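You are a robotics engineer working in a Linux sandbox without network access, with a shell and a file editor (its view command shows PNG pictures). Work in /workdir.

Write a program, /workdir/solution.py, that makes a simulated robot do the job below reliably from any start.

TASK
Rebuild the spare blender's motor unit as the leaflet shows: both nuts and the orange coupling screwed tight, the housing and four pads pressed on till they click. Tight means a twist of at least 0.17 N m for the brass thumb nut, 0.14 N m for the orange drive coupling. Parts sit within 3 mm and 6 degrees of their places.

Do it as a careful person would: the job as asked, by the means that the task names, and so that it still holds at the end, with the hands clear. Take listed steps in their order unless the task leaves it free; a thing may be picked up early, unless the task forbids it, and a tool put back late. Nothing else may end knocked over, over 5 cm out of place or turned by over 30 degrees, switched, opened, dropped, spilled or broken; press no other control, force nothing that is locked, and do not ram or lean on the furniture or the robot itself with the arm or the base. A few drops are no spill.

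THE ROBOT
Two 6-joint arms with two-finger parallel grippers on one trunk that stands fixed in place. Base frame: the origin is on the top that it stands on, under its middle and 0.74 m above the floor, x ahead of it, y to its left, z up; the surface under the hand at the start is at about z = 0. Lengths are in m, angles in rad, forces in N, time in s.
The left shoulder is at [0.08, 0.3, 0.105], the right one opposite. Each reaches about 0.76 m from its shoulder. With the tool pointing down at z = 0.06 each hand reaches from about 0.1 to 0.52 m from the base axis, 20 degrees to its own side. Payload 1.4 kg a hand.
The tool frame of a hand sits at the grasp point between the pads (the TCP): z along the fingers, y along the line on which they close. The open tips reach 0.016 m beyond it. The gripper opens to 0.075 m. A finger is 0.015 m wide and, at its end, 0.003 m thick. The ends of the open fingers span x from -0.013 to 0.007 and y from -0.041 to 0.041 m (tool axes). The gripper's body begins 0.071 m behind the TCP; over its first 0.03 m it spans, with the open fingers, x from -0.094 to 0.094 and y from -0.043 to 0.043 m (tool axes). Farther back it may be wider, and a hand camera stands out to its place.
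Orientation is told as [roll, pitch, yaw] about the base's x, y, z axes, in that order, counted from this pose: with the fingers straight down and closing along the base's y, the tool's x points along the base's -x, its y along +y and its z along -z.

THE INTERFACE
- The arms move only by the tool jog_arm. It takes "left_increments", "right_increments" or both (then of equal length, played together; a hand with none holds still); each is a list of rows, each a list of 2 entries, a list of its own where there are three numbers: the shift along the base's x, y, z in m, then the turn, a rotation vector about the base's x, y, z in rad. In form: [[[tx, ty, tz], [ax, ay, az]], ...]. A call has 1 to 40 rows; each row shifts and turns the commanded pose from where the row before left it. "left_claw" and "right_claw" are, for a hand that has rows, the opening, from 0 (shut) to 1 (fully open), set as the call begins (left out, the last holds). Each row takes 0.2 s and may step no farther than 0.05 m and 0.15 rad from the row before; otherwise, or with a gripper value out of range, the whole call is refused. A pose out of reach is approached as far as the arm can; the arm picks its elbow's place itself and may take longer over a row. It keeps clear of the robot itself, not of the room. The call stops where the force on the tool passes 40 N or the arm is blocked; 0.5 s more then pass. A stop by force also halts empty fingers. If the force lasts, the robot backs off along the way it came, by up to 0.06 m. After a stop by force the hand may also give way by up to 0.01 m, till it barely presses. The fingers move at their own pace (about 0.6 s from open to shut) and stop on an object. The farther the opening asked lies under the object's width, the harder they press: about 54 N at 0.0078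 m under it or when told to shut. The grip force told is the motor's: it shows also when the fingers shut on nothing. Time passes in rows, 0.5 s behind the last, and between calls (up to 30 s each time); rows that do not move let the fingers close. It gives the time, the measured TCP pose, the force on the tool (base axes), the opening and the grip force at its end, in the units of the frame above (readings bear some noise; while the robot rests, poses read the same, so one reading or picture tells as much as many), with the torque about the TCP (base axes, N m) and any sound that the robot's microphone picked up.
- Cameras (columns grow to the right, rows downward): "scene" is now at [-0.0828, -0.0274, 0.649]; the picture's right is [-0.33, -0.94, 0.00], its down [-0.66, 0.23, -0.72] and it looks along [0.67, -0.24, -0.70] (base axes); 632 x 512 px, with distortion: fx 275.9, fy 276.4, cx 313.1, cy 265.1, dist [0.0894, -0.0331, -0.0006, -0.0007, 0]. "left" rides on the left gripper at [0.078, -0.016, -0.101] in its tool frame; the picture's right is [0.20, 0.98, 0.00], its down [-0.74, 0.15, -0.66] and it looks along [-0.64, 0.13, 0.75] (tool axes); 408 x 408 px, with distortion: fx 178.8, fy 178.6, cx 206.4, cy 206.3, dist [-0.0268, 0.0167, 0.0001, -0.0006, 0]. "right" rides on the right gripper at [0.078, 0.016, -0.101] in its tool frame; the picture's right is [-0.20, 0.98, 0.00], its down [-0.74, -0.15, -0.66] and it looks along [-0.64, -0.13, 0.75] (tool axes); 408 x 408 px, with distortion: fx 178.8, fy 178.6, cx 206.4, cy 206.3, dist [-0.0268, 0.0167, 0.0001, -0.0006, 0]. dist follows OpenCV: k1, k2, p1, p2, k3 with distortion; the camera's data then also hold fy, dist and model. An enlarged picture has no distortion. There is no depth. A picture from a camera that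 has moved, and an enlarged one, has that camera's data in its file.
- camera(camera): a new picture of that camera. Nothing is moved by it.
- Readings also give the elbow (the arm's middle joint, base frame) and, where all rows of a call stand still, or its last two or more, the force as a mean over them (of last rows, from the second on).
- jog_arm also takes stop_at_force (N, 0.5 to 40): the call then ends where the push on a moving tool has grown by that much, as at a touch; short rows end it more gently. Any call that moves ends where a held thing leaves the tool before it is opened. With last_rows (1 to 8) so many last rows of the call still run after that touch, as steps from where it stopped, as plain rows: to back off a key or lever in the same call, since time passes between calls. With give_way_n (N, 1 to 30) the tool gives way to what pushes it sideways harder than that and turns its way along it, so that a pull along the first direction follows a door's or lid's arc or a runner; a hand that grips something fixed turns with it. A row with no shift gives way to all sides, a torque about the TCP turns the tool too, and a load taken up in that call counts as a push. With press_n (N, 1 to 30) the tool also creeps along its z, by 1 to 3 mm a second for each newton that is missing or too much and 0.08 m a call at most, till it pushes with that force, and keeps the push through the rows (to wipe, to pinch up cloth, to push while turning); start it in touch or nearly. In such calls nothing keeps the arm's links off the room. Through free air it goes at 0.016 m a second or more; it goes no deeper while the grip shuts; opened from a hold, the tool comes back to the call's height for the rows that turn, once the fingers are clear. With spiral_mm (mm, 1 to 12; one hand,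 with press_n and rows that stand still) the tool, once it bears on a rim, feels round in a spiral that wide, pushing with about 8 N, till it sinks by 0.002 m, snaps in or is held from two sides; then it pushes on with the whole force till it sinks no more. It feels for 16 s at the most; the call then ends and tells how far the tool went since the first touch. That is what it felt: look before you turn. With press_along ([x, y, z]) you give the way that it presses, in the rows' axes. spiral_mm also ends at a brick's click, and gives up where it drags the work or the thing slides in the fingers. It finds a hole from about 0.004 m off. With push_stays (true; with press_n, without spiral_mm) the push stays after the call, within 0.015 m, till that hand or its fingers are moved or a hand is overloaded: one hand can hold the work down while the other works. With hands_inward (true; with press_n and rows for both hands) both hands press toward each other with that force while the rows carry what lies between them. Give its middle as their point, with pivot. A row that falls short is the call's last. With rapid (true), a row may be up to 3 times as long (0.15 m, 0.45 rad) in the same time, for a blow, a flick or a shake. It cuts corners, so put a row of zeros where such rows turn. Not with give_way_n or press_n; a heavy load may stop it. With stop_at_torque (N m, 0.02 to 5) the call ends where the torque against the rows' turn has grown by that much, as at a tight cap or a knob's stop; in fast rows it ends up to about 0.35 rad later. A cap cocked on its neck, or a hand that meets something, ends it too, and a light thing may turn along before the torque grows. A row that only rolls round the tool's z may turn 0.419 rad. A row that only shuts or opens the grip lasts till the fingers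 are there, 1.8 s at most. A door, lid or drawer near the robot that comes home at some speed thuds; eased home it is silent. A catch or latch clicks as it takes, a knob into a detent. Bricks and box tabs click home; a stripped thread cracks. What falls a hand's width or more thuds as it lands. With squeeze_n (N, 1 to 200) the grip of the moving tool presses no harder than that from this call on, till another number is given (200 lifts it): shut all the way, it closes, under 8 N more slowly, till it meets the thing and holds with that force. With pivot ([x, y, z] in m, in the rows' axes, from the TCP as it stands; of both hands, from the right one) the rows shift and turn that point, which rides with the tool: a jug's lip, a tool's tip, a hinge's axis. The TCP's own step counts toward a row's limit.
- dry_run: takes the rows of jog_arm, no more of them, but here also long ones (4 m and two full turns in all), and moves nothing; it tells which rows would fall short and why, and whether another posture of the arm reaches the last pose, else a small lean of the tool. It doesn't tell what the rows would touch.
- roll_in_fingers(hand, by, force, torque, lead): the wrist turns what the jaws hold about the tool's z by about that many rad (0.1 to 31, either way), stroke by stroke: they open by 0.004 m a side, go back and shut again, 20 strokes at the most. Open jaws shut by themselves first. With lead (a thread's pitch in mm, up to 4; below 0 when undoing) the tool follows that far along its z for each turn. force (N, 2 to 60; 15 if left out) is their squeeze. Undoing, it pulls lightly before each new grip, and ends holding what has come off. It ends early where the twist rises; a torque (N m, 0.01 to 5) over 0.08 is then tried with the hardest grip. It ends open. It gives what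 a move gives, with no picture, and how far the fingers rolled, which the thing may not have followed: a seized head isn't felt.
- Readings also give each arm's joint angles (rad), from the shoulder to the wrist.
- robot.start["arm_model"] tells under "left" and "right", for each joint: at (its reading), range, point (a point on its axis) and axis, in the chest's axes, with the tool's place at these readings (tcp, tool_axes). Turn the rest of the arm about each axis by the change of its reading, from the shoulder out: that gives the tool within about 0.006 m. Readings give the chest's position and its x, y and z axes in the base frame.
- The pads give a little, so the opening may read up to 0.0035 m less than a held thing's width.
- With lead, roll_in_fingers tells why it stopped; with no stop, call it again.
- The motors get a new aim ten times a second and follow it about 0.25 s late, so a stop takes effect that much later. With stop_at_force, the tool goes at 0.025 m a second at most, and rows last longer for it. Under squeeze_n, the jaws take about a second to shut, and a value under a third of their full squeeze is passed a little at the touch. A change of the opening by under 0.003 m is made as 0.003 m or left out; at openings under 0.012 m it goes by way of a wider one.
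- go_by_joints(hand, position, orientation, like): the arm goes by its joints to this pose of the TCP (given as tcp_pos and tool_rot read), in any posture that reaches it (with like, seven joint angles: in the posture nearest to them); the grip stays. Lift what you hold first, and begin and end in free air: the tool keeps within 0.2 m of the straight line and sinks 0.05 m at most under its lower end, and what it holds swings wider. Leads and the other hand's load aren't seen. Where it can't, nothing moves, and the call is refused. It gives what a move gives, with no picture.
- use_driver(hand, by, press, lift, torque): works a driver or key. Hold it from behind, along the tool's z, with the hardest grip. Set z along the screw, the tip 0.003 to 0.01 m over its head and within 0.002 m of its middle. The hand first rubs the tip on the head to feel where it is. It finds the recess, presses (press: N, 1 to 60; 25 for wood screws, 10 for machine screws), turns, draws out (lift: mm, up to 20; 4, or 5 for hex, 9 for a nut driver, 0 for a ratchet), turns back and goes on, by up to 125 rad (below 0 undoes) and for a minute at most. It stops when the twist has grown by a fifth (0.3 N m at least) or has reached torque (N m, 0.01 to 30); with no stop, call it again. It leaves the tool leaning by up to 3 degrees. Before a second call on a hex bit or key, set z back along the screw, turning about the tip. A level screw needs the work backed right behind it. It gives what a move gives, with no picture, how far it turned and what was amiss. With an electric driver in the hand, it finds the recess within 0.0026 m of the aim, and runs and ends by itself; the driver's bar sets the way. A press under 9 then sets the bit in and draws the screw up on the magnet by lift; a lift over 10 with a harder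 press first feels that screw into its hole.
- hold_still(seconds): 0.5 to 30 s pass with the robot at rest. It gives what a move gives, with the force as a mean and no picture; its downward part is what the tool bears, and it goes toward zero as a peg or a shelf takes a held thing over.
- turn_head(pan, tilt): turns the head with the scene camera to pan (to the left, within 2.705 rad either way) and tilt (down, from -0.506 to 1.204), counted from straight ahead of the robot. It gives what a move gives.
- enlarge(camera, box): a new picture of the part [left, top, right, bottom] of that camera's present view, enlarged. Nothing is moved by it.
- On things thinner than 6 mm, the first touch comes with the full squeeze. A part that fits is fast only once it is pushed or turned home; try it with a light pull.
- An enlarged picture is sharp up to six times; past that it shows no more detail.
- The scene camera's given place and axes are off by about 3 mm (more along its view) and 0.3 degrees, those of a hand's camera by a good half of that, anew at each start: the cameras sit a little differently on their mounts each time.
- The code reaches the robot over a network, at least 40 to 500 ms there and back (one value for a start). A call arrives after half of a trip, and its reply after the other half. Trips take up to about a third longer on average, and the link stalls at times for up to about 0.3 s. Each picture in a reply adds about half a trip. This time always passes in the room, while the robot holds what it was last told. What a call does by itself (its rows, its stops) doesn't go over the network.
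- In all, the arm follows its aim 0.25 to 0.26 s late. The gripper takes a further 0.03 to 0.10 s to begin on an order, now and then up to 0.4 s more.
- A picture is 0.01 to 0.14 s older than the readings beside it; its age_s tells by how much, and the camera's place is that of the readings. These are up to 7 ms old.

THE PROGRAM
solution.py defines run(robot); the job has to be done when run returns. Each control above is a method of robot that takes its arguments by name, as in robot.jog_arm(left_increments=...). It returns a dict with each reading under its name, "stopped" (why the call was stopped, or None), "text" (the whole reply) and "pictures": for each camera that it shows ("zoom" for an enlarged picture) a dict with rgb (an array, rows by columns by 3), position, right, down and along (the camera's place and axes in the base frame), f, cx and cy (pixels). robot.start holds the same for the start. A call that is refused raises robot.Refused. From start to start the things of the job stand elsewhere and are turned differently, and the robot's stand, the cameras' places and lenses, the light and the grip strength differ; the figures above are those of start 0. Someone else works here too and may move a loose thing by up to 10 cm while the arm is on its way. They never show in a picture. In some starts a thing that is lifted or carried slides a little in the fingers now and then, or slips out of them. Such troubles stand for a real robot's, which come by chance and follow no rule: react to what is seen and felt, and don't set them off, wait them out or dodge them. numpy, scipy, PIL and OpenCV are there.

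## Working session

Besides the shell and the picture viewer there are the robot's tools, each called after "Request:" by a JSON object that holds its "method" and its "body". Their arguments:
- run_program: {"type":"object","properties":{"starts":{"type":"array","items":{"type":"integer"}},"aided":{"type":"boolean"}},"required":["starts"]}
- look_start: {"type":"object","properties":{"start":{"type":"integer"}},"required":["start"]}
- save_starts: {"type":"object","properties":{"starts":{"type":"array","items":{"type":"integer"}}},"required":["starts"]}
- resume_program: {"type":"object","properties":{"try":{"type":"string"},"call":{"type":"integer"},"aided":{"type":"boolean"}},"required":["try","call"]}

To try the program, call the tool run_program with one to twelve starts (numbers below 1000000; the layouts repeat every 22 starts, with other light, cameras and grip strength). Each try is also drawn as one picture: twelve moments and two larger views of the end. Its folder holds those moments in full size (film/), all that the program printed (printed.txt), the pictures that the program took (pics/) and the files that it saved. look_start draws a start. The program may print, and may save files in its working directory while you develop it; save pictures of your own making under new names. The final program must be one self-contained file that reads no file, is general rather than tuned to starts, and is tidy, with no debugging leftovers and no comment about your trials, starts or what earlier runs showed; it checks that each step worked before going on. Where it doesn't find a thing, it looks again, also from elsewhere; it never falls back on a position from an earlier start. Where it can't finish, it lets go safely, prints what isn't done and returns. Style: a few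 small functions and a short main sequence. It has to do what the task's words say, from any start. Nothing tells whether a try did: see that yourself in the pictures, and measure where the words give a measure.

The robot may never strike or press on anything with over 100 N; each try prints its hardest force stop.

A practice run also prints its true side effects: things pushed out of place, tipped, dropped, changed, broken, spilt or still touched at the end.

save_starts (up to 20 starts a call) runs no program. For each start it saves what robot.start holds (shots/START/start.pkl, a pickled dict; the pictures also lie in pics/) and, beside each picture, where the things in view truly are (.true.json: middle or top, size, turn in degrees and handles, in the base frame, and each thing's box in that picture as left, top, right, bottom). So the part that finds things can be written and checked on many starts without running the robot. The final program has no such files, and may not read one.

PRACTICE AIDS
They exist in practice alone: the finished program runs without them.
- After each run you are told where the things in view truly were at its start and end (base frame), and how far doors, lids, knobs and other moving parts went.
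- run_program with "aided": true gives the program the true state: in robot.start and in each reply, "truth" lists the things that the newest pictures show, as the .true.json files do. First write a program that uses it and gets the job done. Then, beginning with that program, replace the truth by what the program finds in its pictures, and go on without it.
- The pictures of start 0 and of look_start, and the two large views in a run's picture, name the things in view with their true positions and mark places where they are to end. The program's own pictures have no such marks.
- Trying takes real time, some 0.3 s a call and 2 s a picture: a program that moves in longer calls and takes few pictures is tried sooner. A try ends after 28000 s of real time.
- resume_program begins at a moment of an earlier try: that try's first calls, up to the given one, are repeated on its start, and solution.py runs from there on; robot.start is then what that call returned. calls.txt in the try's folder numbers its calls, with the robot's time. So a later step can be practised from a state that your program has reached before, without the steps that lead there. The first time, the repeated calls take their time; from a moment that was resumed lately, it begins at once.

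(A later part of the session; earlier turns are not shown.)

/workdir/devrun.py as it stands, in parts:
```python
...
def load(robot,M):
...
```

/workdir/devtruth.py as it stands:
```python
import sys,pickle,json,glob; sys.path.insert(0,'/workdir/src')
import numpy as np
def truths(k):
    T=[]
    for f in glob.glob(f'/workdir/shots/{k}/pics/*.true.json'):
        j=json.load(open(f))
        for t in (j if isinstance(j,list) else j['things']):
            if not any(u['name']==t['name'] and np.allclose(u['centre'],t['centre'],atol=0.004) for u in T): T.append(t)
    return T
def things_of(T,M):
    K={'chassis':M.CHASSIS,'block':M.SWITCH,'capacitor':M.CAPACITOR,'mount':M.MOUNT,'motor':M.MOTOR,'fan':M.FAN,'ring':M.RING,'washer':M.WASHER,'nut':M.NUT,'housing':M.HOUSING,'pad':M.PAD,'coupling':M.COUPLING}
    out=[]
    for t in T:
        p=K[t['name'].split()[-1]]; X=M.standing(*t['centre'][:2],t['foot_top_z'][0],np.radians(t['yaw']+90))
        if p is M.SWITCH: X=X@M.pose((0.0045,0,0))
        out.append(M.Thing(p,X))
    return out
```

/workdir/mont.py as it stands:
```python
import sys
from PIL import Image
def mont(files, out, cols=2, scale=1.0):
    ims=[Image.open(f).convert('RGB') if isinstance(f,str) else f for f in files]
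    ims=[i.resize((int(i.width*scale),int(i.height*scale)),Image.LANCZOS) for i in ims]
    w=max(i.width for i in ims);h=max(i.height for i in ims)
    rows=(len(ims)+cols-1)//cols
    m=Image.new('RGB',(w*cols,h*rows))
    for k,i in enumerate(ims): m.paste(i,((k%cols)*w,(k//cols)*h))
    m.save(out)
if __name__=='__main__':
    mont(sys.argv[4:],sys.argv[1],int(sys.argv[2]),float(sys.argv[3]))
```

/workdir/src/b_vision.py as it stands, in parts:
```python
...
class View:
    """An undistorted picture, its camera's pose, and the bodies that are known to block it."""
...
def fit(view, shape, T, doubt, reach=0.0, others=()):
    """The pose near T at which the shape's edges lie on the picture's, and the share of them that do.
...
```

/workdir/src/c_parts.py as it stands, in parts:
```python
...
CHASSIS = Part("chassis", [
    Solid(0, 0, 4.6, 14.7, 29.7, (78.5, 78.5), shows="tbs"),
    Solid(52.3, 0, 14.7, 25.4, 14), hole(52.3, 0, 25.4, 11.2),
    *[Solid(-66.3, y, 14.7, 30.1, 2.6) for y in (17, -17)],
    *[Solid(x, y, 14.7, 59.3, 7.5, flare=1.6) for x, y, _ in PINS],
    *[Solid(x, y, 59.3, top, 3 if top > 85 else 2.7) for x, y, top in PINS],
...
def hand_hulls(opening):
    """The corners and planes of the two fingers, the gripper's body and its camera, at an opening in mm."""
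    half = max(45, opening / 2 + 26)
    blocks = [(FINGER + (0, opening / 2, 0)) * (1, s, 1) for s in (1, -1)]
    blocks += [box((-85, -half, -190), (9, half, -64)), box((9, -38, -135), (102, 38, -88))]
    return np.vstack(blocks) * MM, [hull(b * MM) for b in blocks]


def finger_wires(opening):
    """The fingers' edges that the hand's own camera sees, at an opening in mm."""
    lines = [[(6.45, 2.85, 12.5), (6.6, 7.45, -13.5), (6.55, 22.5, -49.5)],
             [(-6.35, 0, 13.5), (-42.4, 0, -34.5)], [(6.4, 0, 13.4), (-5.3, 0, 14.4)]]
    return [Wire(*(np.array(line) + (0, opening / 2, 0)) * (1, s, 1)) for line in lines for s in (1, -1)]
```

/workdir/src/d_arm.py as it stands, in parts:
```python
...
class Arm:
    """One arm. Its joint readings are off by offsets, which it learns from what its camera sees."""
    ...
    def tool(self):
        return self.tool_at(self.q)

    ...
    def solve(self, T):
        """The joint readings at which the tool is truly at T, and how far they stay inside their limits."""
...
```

View /tmp/a.png

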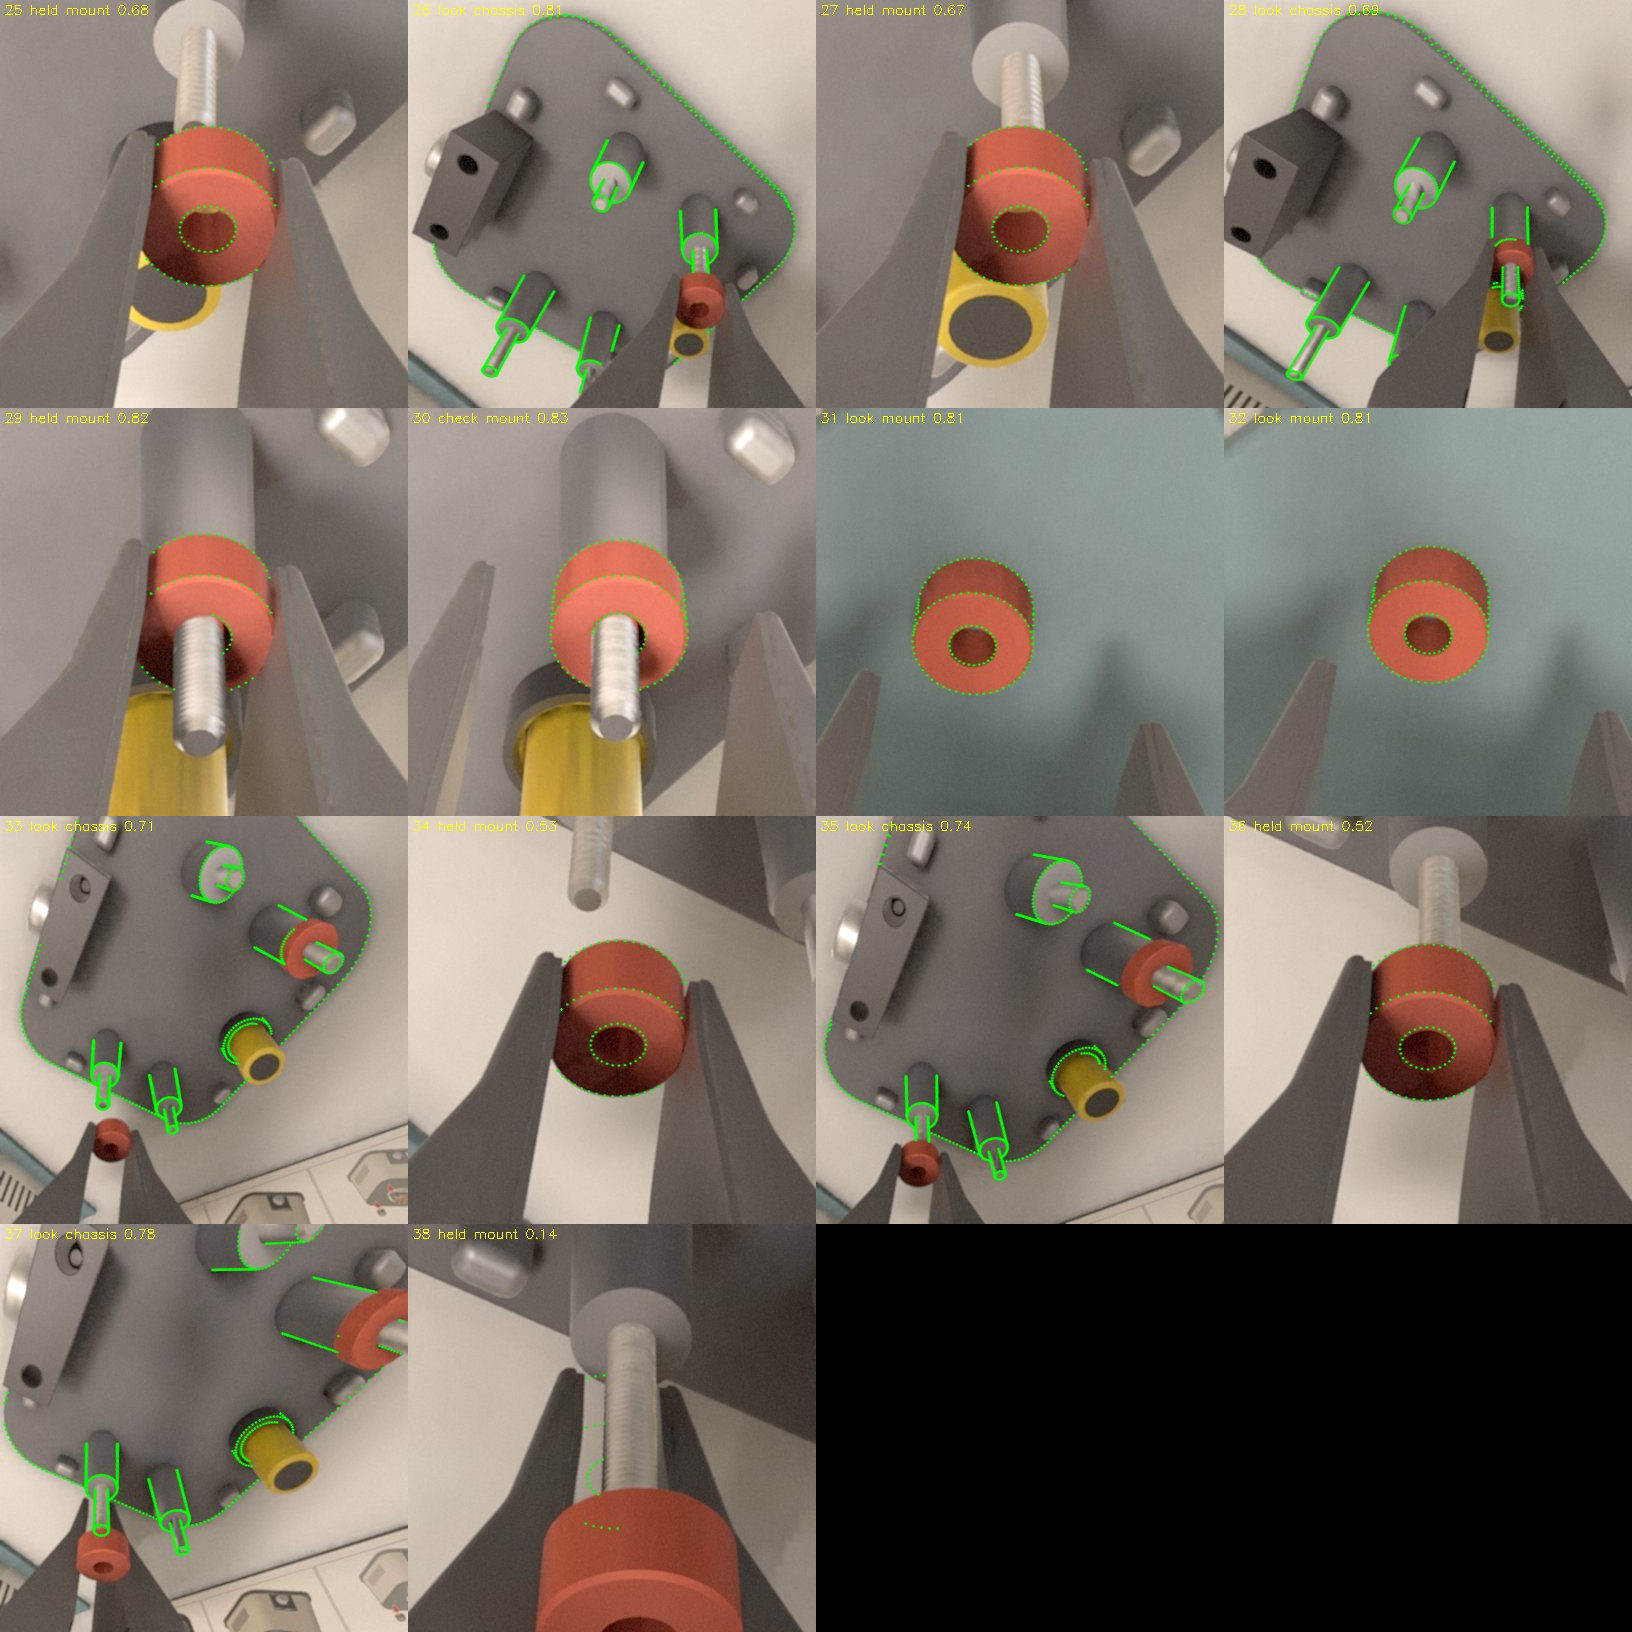

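```bash
cd /workdir; export OMP_NUM_THREADS=1 OPENBLAS_NUM_THREADS=1; cat > an4.py <<'E'
from viz import *
from d_arm import *
from devtruth import *
import d_arm as M
np.set_printoptions(precision=1,linewidth=220)
class R: pass
for k in(0,2,7):
    D=pickle.load(open(f'runs/006_start{k}/data.pkl','rb')); R.start=D['start']; ch=[t for t in things_of(truths(k),M) if t.part is CHASSIS][0]
    h=D['pics'][0]['cam']; a=Arm(R,h,dict(R.start)); p=D['pics'][0]; a.readings=p['state']
    T,s=fit(View(p,a.tool@a.mount),finger_wires(74.9),a.tool,(.003,.003,.002,.002),0.004); a.mount=inv(T)@a.tool@a.mount
    Q=[];E=[]
    for p in [p for p in D['pics'] if p['tag']=='b']+[[p for p in D['pics'] if p['tag']=='s'][0]]:
        a.readings=p['state']; bl=[pl@inv(a.tool) for pl in hand_hulls(75)[1][:3]]; v=View(p,a.tool@a.mount,bl)
        T,s=fit(v,CHASSIS.shape,ch.T,(.03,.03,.05,.05),0.03); T,s=fit(v,CHASSIS.shape,T,(.03,.03,.05,.05),0.005)
        if s<0.6: continue
        q,_=a.solve(ch.T@inv(T)@a.tool); Q.append(a.q); E.append((q-a.q)*1000)
    Q=np.array(Q);E=np.array(E); print(k,h)
    for q,e in zip(Q,E): print(' '.join('%5.2f'%x for x in q),' | ',' '.join('%6.1f'%x for x in e))
    for j in range(6): c=np.polyfit(Q[:,j],E[:,j],1); print('  j',j+1,'slope %.0f'%c[0],'sd %.1f -> %.1f'%(E[:,j].std(),(E[:,j]-np.polyval(c,Q[:,j])).std()),end=';')
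    print()
E
python an4.py
```

```text
0 right
 0.28  0.08  1.77  1.31  1.57 -0.00  |     9.1  -19.9   13.6  -14.9    4.8   -2.4
 0.29  0.14  1.69  1.31  1.57 -0.77  |     6.9  -21.1   16.9  -19.2    0.8   -4.5
 0.28  0.15  1.69  1.31  1.57  0.79  |    16.7  -16.8   13.8  -14.9   12.8   -0.5
 0.30  0.14  1.71  1.31  1.57 -1.47  |    13.7  -20.6   15.8  -16.7    0.3   -3.2
 0.26  0.14  1.70  1.31  1.57  1.48  |     8.4  -16.7   11.5  -11.2    8.7   -3.2
 0.28 -0.20  1.93  1.12  1.58  0.01  |    15.2  -22.0   10.1   -9.1   13.2    1.0
 0.28 -0.41  1.89  1.17  1.57  0.01  |    24.0  -21.0    5.4   -3.6   23.4    6.5
 0.28 -0.45  1.64  1.36  1.57  0.00  |    31.7  -22.5    7.3   -5.4   28.2   12.8
 0.28 -0.44  2.04  1.23  1.57  0.01  |    30.9  -21.0    5.9   -6.0   21.1   14.8
 0.29 -0.19  2.16  1.16  1.57  0.01  |    24.5  -14.2    3.8   -7.2   11.9   11.1
 0.29  0.29  1.50  1.35  1.57  0.01  |    13.8  -21.9   20.4  -21.8    9.6   -1.8
 0.00 -0.31  1.90  1.25  1.30 -0.73  |    13.8  -27.5   11.7  -11.4    9.0    0.1
 0.57 -0.32  1.92  1.25  1.85  0.75  |    28.5   -9.1   -0.1    2.1   20.8   13.2
 0.28  0.17  1.64  1.34  1.57  0.00  |    14.7  -21.7   17.3  -18.6    8.0   -2.8
  j 1 slope 26 sd 8.1 -> 7.6;  j 2 slope 0 sd 4.2 -> 4.2;  j 3 slope -25 sd 5.7 -> 3.7;  j 4 slope -49 sd 6.6 -> 5.6;  j 5 slope 22 sd 8.1 -> 7.7;  j 6 slope 2 sd 6.9 -> 6.7;
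2 left
 0.69  0.33  1.47  1.35  1.57  0.00  |   -12.0   30.1  -28.6   41.0   18.6   17.6
 0.67  0.39  1.37  1.38  1.57  0.78  |    -9.5   32.6  -36.2   47.6   22.1   16.9
 0.69  0.40  1.37  1.37  1.57 -0.79  |   -16.2   32.6  -35.2   48.5   17.4   18.4
 0.67  0.41  1.37  1.38  1.57  1.48  |   -13.7   34.0  -34.2   46.3   27.3   21.4
 0.70  0.41  1.37  1.38  1.57 -1.48  |   -11.8   33.0  -33.4   46.9   14.2   15.7
 0.68  0.05  1.71  1.09  1.56 -0.01  |   -14.9   29.1  -22.0   40.8   12.8   10.3
 0.68 -0.18  1.72  1.10  1.57 -0.01  |   -15.4   28.3  -17.2   38.2    9.1   12.0
 0.68 -0.24  1.51  1.28  1.57 -0.00  |   -18.6   27.4  -15.7   38.6    5.5   10.7
 0.68 -0.19  1.88  1.14  1.57 -0.00  |   -17.7   25.5  -13.7   33.5   10.5    9.8
 0.68  0.07  1.92  1.14  1.57 -0.00  |   -17.0   27.7  -22.1   36.7   19.3   15.1
 0.68  0.57  1.09  1.46  1.57 -0.01  |   -13.0   33.9  -42.2   47.4   18.4   16.5
 0.89 -0.07  1.71  1.20  1.82  0.66  |   -25.7   19.2   -2.4   23.8   10.6    3.9
 0.47 -0.09  1.74  1.19  1.31 -0.68  |   -12.6   29.5  -18.0   34.1   11.7   15.4
 0.69  0.43  1.30  1.40  1.57  0.01  |   -11.5   27.2  -26.7   33.8   17.0   15.1
  j 1 slope -30 sd 3.9 -> 3.0;  j 2 slope 10 sd 3.9 -> 2.8;  j 3 slope 35 sd 10.5 -> 6.6;  j 4 slope 32 sd 6.9 -> 5.6;  j 5 slope -2 sd 5.6 -> 5.6;  j 6 slope -0 sd 4.3 -> 4.3;
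7 right
 0.28  0.12  1.72  1.31  1.57  0.00  |     6.2  -51.1   43.6  -46.3   -4.8  -21.7
 0.29  0.18  1.64  1.32  1.57 -0.77  |     7.4  -52.0   47.9  -49.3   -4.6  -16.0
 0.27  0.20  1.63  1.32  1.57  0.79  |    14.6  -49.3   47.5  -50.5    3.1  -22.0
 0.29  0.18  1.65  1.31  1.57 -1.47  |    10.5  -50.0   46.0  -46.8   -5.5  -19.5
 0.26  0.18  1.65  1.31  1.57  1.48  |     9.0  -47.9   44.9  -48.1    3.7  -14.7
 0.28 -0.16  1.90  1.10  1.58  0.02  |     7.2  -54.6   34.9  -35.0   -1.6  -18.5
 0.28 -0.37  1.87  1.16  1.58  0.01  |    13.1  -52.5   22.3  -25.6    4.1  -12.5
 0.28 -0.41  1.62  1.34  1.57  0.01  |    24.4  -42.0    9.1  -19.0   13.8   -6.8
 0.28 -0.40  2.02  1.21  1.58  0.01  |    18.3  -52.3   21.5  -23.5    4.1   -9.7
 0.28 -0.15  2.12  1.16  1.58  0.01  |    17.3  -52.9   33.8  -36.5    0.3  -10.8
 0.28  0.33  1.44  1.36  1.58  0.01  |    12.0  -53.4   57.9  -58.9   -0.1  -17.6
 0.01 -0.27  1.87  1.24  1.31 -0.72  |    -2.3  -50.4   24.2  -26.1   -6.6  -33.7
 0.56 -0.28  1.89  1.24  1.85  0.74  |    35.7  -42.1   22.1  -23.5   14.3    7.0
 0.28  0.22  1.57  1.35  1.57  0.01  |     9.1  -51.8   48.8  -53.2   -1.2  -17.4
  j 1 slope 68 sd 8.8 -> 5.1;  j 2 slope -4 sd 3.7 -> 3.5;  j 3 slope -43 sd 13.7 -> 11.2;  j 4 slope -89 sd 12.8 -> 10.6;  j 5 slope 39 sd 6.2 -> 4.8;  j 6 slope 5 sd 8.8 -> 8.2;
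```

```bash
cd /workdir && ls -la && wc -l src/*.py *.py
```

```text
total 120
drwxr-xr-x  8 agent agent 4096 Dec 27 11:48 .
drwxr-xr-x 22 root  root  4096 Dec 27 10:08 ..
drwxr-xr-x  2 agent agent 4096 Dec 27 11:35 __pycache__
-rw-r--r--  1 agent agent 1640 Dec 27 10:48 an1.py
-rw-r--r--  1 agent agent 1246 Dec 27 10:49 an2.py
-rw-r--r--  1 agent agent  732 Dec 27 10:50 an3.py
-rw-r--r--  1 agent agent 1279 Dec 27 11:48 an4.py
-rw-r--r--  1 agent agent 1417 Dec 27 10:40 cal1.py
-rw-r--r--  1 agent agent 1207 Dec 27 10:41 cal2.py
-rw-r--r--  1 agent agent 1137 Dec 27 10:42 cal3.py
-rw-r--r--  1 agent agent 2317 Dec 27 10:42 cal4.py
-rw-r--r--  1 agent agent 1917 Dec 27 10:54 cal5.py
-rw-r--r--  1 agent agent 3089 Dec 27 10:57 cal6.py
-rw-r--r--  1 agent agent  958 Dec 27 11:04 cal7.py
-rw-r--r--  1 agent agent 2360 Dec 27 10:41 calib.py
-rw-r--r--  1 agent agent 3143 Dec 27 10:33 dev.py
-rw-r--r--  1 agent agent 2860 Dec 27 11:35 devrun.py
-rw-r--r--  1 agent agent  861 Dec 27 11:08 devtruth.py
-rw-r--r--  1 agent agent  556 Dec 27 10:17 mont.py
drwxr-xr-x  2 agent agent 4096 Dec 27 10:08 pics
drwxr-xr-x 21 agent agent 4096 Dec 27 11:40 runs
-rw-r--r--  1 agent agent  291 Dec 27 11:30 sheet.py
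drwxr-xr-x 21 agent agent 4096 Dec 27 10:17 shots
-rw-r--r--  1 agent agent 2761 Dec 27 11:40 solution.py
drwxr-xr-x  3 agent agent 4096 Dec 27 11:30 src
drwxr-xr-x  3 agent agent 4096 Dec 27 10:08 start0
-rw-r--r--  1 agent agent 6582 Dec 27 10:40 vis0.py
-rw-r--r--  1 agent agent 2190 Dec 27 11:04 viz.py
  177 src/a_geometry.py
  126 src/b_vision.py
  108 src/c_parts.py
  131 src/d_arm.py
   60 src/e_plan.py
  131 src/f_job.py
   21 an1.py
   26 an2.py
   13 an3.py
   20 an4.py
   24 cal1.py
   15 cal2.py
   16 cal3.py
   29 cal4.py
   29 cal5.py
   46 cal6.py
   13 cal7.py
   34 calib.py
   56 dev.py
   54 devrun.py
   17 devtruth.py
   12 mont.py
    8 sheet.py
   46 solution.py
  117 vis0.py
   33 viz.py
 1362 total
```

```bash
cd /workdir && cat src/a_geometry.py src/b_vision.py
```

```text
import functools
import itertools

import cv2
import numpy as np
from scipy.spatial import ConvexHull
from scipy.spatial.transform import Rotation

cv2.setNumThreads(1)
MM = 0.001
DOWN = np.diag([-1.0, 1.0, -1.0])


class Trouble(Exception):
    """A step did not work."""


# ---------------------------------------------------------------- poses

def turn(vector):
    return cv2.Rodrigues(np.array(vector, float))[0]


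def turn_of(R):
    return Rotation.from_matrix(R).as_rotvec()


def pose(position=(0, 0, 0), R=np.eye(3)):
    T = np.eye(4)
    T[:3, :3], T[:3, 3] = R, position
    return T


def standing(x, y, z, yaw=0.0):
    return pose((x, y, z), turn((0, 0, yaw)))


def pointing(position, yaw, tilt=0.0):
    """A tool pose: heading yaw, the fingers tilted forward from straight down."""
    return pose(position, turn((0, 0, yaw)) @ turn((0, -tilt, 0)) @ DOWN)


def raised(T, dz):
    return pose((0, 0, dz)) @ T


def yaw_of(T):
    return np.arctan2(T[1, 0] - T[0, 1], T[0, 0] + T[1, 1])


def upright(T, z=None):
    return standing(T[0, 3], T[1, 3], T[2, 3] if z is None else z, yaw_of(T))


def wrap(angle, period=2 * np.pi):
    return (angle + period / 2) % period - period / 2


def gap(A, B):
    """The shift and the turn, in base axes, that lead from pose A to pose B."""
    return np.r_[B[:3, 3] - A[:3, 3], turn_of(B[:3, :3] @ A[:3, :3].T)]


def moved(T, step):
    return pose(T[:3, 3] + step[:3], turn(step[3:]) @ T[:3, :3])


def apply(T, points):
    return points @ T[:3, :3].T + T[:3, 3]


inv, norm = np.linalg.inv, np.linalg.norm


# ---------------------------------------------------------------- shapes (given in mm, kept in m)

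def rim(x, y, z, hx, hy, r, spacing):
    """Points and tangents round a level rounded rectangle."""
    points, tangents = [], []
    n = max(4, int(np.ceil(r * np.pi / 2 / spacing))) if r else 0
    for k, signs in enumerate([(1, 1), (-1, 1), (-1, -1), (1, -1)]):
        straight = 2 * ((hy if k % 2 else hx) - r)
        m = round(straight / spacing)
        a = np.r_[k + (np.arange(n) + 0.5) / max(n, 1), np.full(m, k + 1)] * np.pi / 2
        run = np.r_[np.zeros(n), (np.arange(m) + 0.5) / max(m, 1) * straight]
        t = np.c_[-np.sin(a), np.cos(a), 0 * a]
        corner = (x + signs[0] * (hx - r), y + signs[1] * (hy - r), z)
        points.append(corner + r * np.c_[np.cos(a), np.sin(a), 0 * a] + run[:, None] * t)
        tangents.append(t)
    return np.vstack(points) * MM, np.vstack(tangents)


def segment(a, b, spacing):
    a, b = np.array(a, float), np.array(b, float)
    n = max(2, int(norm(b - a) / spacing))
    return (a + np.outer((np.arange(n) + 0.5) / n, b - a)) * MM, np.tile((b - a) / norm(b - a), (n, 1))


def hull(points):
    """The bounding planes of a convex body."""
    return np.unique(np.round(ConvexHull(points).equations, 6), axis=0)


class Solid:
    """An upright cylinder or rounded box, wider by flare at its foot; with no height, a level outline.

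    shows names the edges that a picture shows clearly: t(op rim), b(ottom rim), s(ides).
    """

    def __init__(self, x, y, z0, z1, r, half=None, flare=0.0, shows="ts"):
        hx, hy = half or (r, r)
        self.size, self.shows = (x, y, z0, z1, r, hx, hy, flare), shows
        self.spacing = float(np.clip((hx + hy) / 16, 0.9, 3))
        ends = {"t": (z1, 0), "b": (z0, flare)}
        self.rims = [rim(x, y, z, hx + g, hy + g, r and r + g, self.spacing)
                     for key, (z, g) in ends.items() if key in shows]
        self.planes, self.surface = None, np.zeros((0, 3))
        if z1 > z0:
            self.planes = hull(self.rings([(z0 + 0.15, flare - 0.15), (z1 - 0.15, -0.15)], 1e3))
            sides = np.linspace((z0, flare), (z1, 0), int((z1 - z0) / 8) + 2)
            self.surface = self.rings([*sides, *[(z1, -g) for g in np.arange(8, min(hx, hy), 8)]], 8)

    def rings(self, levels, spacing):
        """Points round the solid at these heights, each with its growth in width."""
        x, y, _, _, r, hx, hy, _ = self.size
        return np.vstack([rim(x, y, z, hx + g, hy + g, max(r + g, 0.3), spacing)[0] for z, g in levels])

    def edges(self, eye):
        """Points and tangents of the rims, and of the sides as seen from eye."""
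        x, y, z0, z1, r, hx, hy, flare = self.size
        found = list(self.rims)
        if z1 > z0 and "s" in self.shows:
            for signs in {(a * (hx > r), b * (hy > r)) for a in (1, -1) for b in (1, -1)}:
                centre = np.array([x + signs[0] * (hx - r), y + signs[1] * (hy - r)])
                d = eye[:2] / MM - centre
                spread = np.arccos(np.clip((r + flare * (z1 - eye[2] / MM) / (z1 - z0)) / norm(d), -1, 1))
                for a in np.arctan2(d[1], d[0]) + np.array([spread, -spread])[:2 if r else 1]:
                    n = np.array([np.cos(a), np.sin(a)])
                    if not r or (0 < spread < np.pi and min(n * signs) >= 0):
                        found.append(segment([*centre + (r + flare) * n, z0], [*centre + r * n, z1],
                                             1.3 * self.spacing))
        return found


class Wire:
    """A line of straight edges that hides nothing."""
    planes, surface = None, np.zeros((0, 3))

    def __init__(self, *points):
        self.lines = [segment(a, b, 0.8) for a, b in zip(points, points[1:])]

    def edges(self, eye):
        return self.lines


def hole(x, y, z, r):
    return Solid(x, y, z, z, r)


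def bodies(shape, T):
    """The planes of a shape's solids, with the shape at pose T."""
    return [s.planes @ inv(T) for s in shape if s.planes is not None]


def hidden(points, eye, planes):
    """Which points the convex body hides from eye."""
    a, b = (planes[:, :3] @ np.atleast_2d(p).T + planes[:, 3:] for p in (points, eye))
    out = ~((a > 0) & (b > 0)).any(0)
    a = a[:, out]
    t = a / (a - b + 1e-15)
    out[out] = np.where(a > 0, t, 0).max(0) < np.where(b > 0, t, 1).min(0)
    return out


def clearance(points, obstacles):
    """Roughly the least distance from the points to the convex obstacles; below 0 inside one."""
    return min((p[:, :3] @ points.T + p[:, 3:]).max(0).min(initial=1.0) for p in obstacles)
from a_geometry import *  # dev


# ---------------------------------------------------------------- pictures

def camera_pose(picture):
    axes = np.c_[picture["right"], picture["down"], picture["along"]]
    return pose(picture["position"], Rotation.from_matrix(axes).as_matrix())


class View:
    """An undistorted picture, its camera's pose, and the bodies that are known to block it."""

    def __init__(self, picture, T, blockers=()):
        self.rgb, self.f, self.centre = picture["rgb"], picture["f"], np.array([picture["cx"], picture["cy"]])
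        self.T, self.blockers = T, list(blockers)
        self.tones = cv2.GaussianBlur(np.sqrt(self.rgb.astype(np.float32) + 4), (0, 0), 0.8)

    def pixels(self, points):
        X = apply(inv(self.T), points)
        return self.centre + self.f * X[..., :2] / np.maximum(X[..., 2:], 0.01)

    def inside(self, pixels):
        return ((pixels > 4) & (pixels < np.array(self.rgb.shape[1::-1]) - 5)).all(-1)

    def sample(self, pixels):
        u = pixels.astype(np.float32)
        return cv2.remap(self.tones, u[..., 0], u[..., 1], cv2.INTER_LINEAR, borderMode=cv2.BORDER_REPLICATE)

    def outline(self, shape, T, others=()):
        """The points and tangents, in the shape's own frame, of its edges that are in sight at pose T."""
        eye = (inv(T) @ self.T)[:3, 3]
        P, D = (np.vstack(c) for c in zip(*[e for s in shape for e in s.edges(eye)]))
        keep = self.inside(self.pixels(apply(T, P)))
        for planes in [b @ T for b in [*self.blockers, *others]] + bodies(shape, np.eye(4)):
            keep[keep] = ~hidden(P[keep], eye, planes)
        return P[keep], D[keep]

    def normals(self, P, D, T):
        U = self.pixels(apply(T, P))
        d = self.pixels(apply(T, P + 1e-5 * D)) - U
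        return U, np.c_[-d[:, 1], d[:, 0]] / (norm(d, axis=1)[:, None] + 1e-12)

    def edges_near(self, U, N, reach):
        """For each pixel, the best edge within reach along its normal, and the strength of that edge."""
        k = np.arange(-int(reach) - 3, int(reach) + 4)
        line = U[:, None] + k[:, None] * N[:, None]
        profile = sum(self.sample(line + j * N[:, None, ::-1] * (1, -1)) for j in (-1.5, 0, 1.5)) / 3
        g = norm(profile[:, 2:] - profile[:, :-2], axis=2) / 2
        mid, k, i = g[:, 1:-1], k[2:-2], np.arange(len(U))
        merit = ((mid >= g[:, :-2]) & (mid > g[:, 2:])) * np.minimum(mid, 0.5 + 0.2 * mid)
        j = (merit * np.exp(-0.5 * (k / (0.6 * reach)) ** 2)).argmax(1)
        a, b, c, found = g[i, j], g[i, j + 1], g[i, j + 2], merit[i, j] > 0
        offset = k[j] + 0.5 * (a - c) / np.minimum(a - 2 * b + c, -1e-6)
        return U + (offset * found)[:, None] * N, b * found

    def edge_maps(self, blur):
        """How clearly an edge runs through each pixel, for eight directions of its normal."""
        smooth = cv2.GaussianBlur(self.tones, (0, 0), blur)
        gx, gy = (cv2.Sobel(smooth, -1, *d, scale=max(blur, 1) / 8) for d in ((1, 0), (0, 1)))
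        xx, xy, yy = (np.einsum("ijk,ijk->ij", a, b) for a, b in ((gx, gx), (gx, gy), (gy, gy)))
        across = np.array([np.sqrt(np.abs(xx * c * c + 2 * xy * c * s + yy * s * s))
                           for c, s in zip(np.cos(np.arange(8) * np.pi / 8), np.sin(np.arange(8) * np.pi / 8))])
        return np.clip(across - np.roll(across, 4, axis=0), 0, 0.4).astype(np.float32) / 0.4


def zoom(robot, camera, wide, T, points, margin, blockers=()):
    """An enlarged view that holds the points with a margin round them; the camera is at pose T."""
    X = apply(inv(T), points)
    depth, size = np.maximum(X[:, 2:], 0.02), np.array(wide["rgb"].shape[1::-1])
    middle, spare = (wide["cx"], wide["cy"]) + wide["f"] * X[:, :2] / depth, wide["f"] * margin / depth
    low, high = np.clip((middle - spare).min(0), 0, size), np.clip((middle + spare).max(0), 0, size)
    half = size / 2 * max(((high - low) / size).max(), 1 / 6)
    centre = np.clip((low + high) / 2, half, size - half)
    reply = robot.enlarge(camera=camera, box=[float(v) for v in (*centre - half, *centre + half)])
    return View(reply["pictures"]["zoom"], T, blockers)


def direction_bins(N):
    return np.round(np.arctan2(N[:, 1], N[:, 0]) / np.pi * 8).astype(int) % 8


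def snap(view, shape, T, reach, others=()):
    """Pose T shifted across the view, by up to reach, so that the outline lies best on edges."""
    P, D = view.outline(shape, T, others)
    if len(P) < 12:
        return T
    every = len(P) // 300 + 1
    U, N = view.normals(P[::every], D[::every], T)
    per_pixel = apply(inv(view.T) @ T, P)[:, 2].mean() / view.f
    k = max(1, round(reach / per_pixel / 25))
    n = int(reach / per_pixel / k) + 1
    maps = np.pad(view.edge_maps(0.8 * k), ((0, 0), (n * k, n * k), (n * k, n * k)))
    total = sum(maps[b, v:v + 2 * n * k + 1:k, u:u + 2 * n * k + 1:k]
                for b, (u, v) in zip(direction_bins(N), np.round(U).astype(int)))
    shift = (np.array(np.unravel_index(total.argmax(), total.shape))[::-1] - n) * k * per_pixel
    return pose(view.T[:3, :2] @ shift) @ T


def fit(view, shape, T, doubt, reach=0.0, others=()):
    """The pose near T at which the shape's edges lie on the picture's, and the share of them that do.

    doubt says how far T may be off: (sideways, up, tilt, yaw). reach is the width of a first rough search.
    """
    prior, stiffness = T, np.diag(1 / np.array(doubt)[[0, 0, 1, 2, 2, 3]] ** 2)
    if reach:
        T = snap(view, shape, T, reach, others)
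    for stage, window in enumerate((11, 8, 6, 4.5, 3.2, 2.5, 2.5)):
        if stage % 3 == 0:
            P, D = view.outline(shape, T, others)
            if len(P) < 12:
                return T, 0.0
        U, N = view.normals(P, D, T)
        targets, strength = view.edges_near(U, N, window)
        for width in np.array([0.5, 0.3, 0.2]) * window:
            local = inv(view.T) @ T
            X = apply(local, P)
            miss = ((targets - view.pixels(apply(T, P))) * N).sum(1)
            A = (np.c_[N, -(N * X[:, :2]).sum(1) / X[:, 2]] * view.f / X[:, 2:]) @ local[:3, :3]
            J = np.c_[A, np.cross(P, A)]
            weight = 0.5 * np.clip((strength - 0.08) / 0.25, 0, 1) / (1 + (miss / width) ** 2) ** 2
            drift = gap(np.eye(4), inv(prior) @ T)
            step = np.linalg.solve(J.T @ (J * weight[:, None]) + stiffness,
                                   J.T @ (weight * miss) - stiffness @ drift)
            T = T @ pose(step[:3], turn(step[3:]))
    return T, float(np.mean((abs(miss) < 1) & (strength > 0.15)))
```

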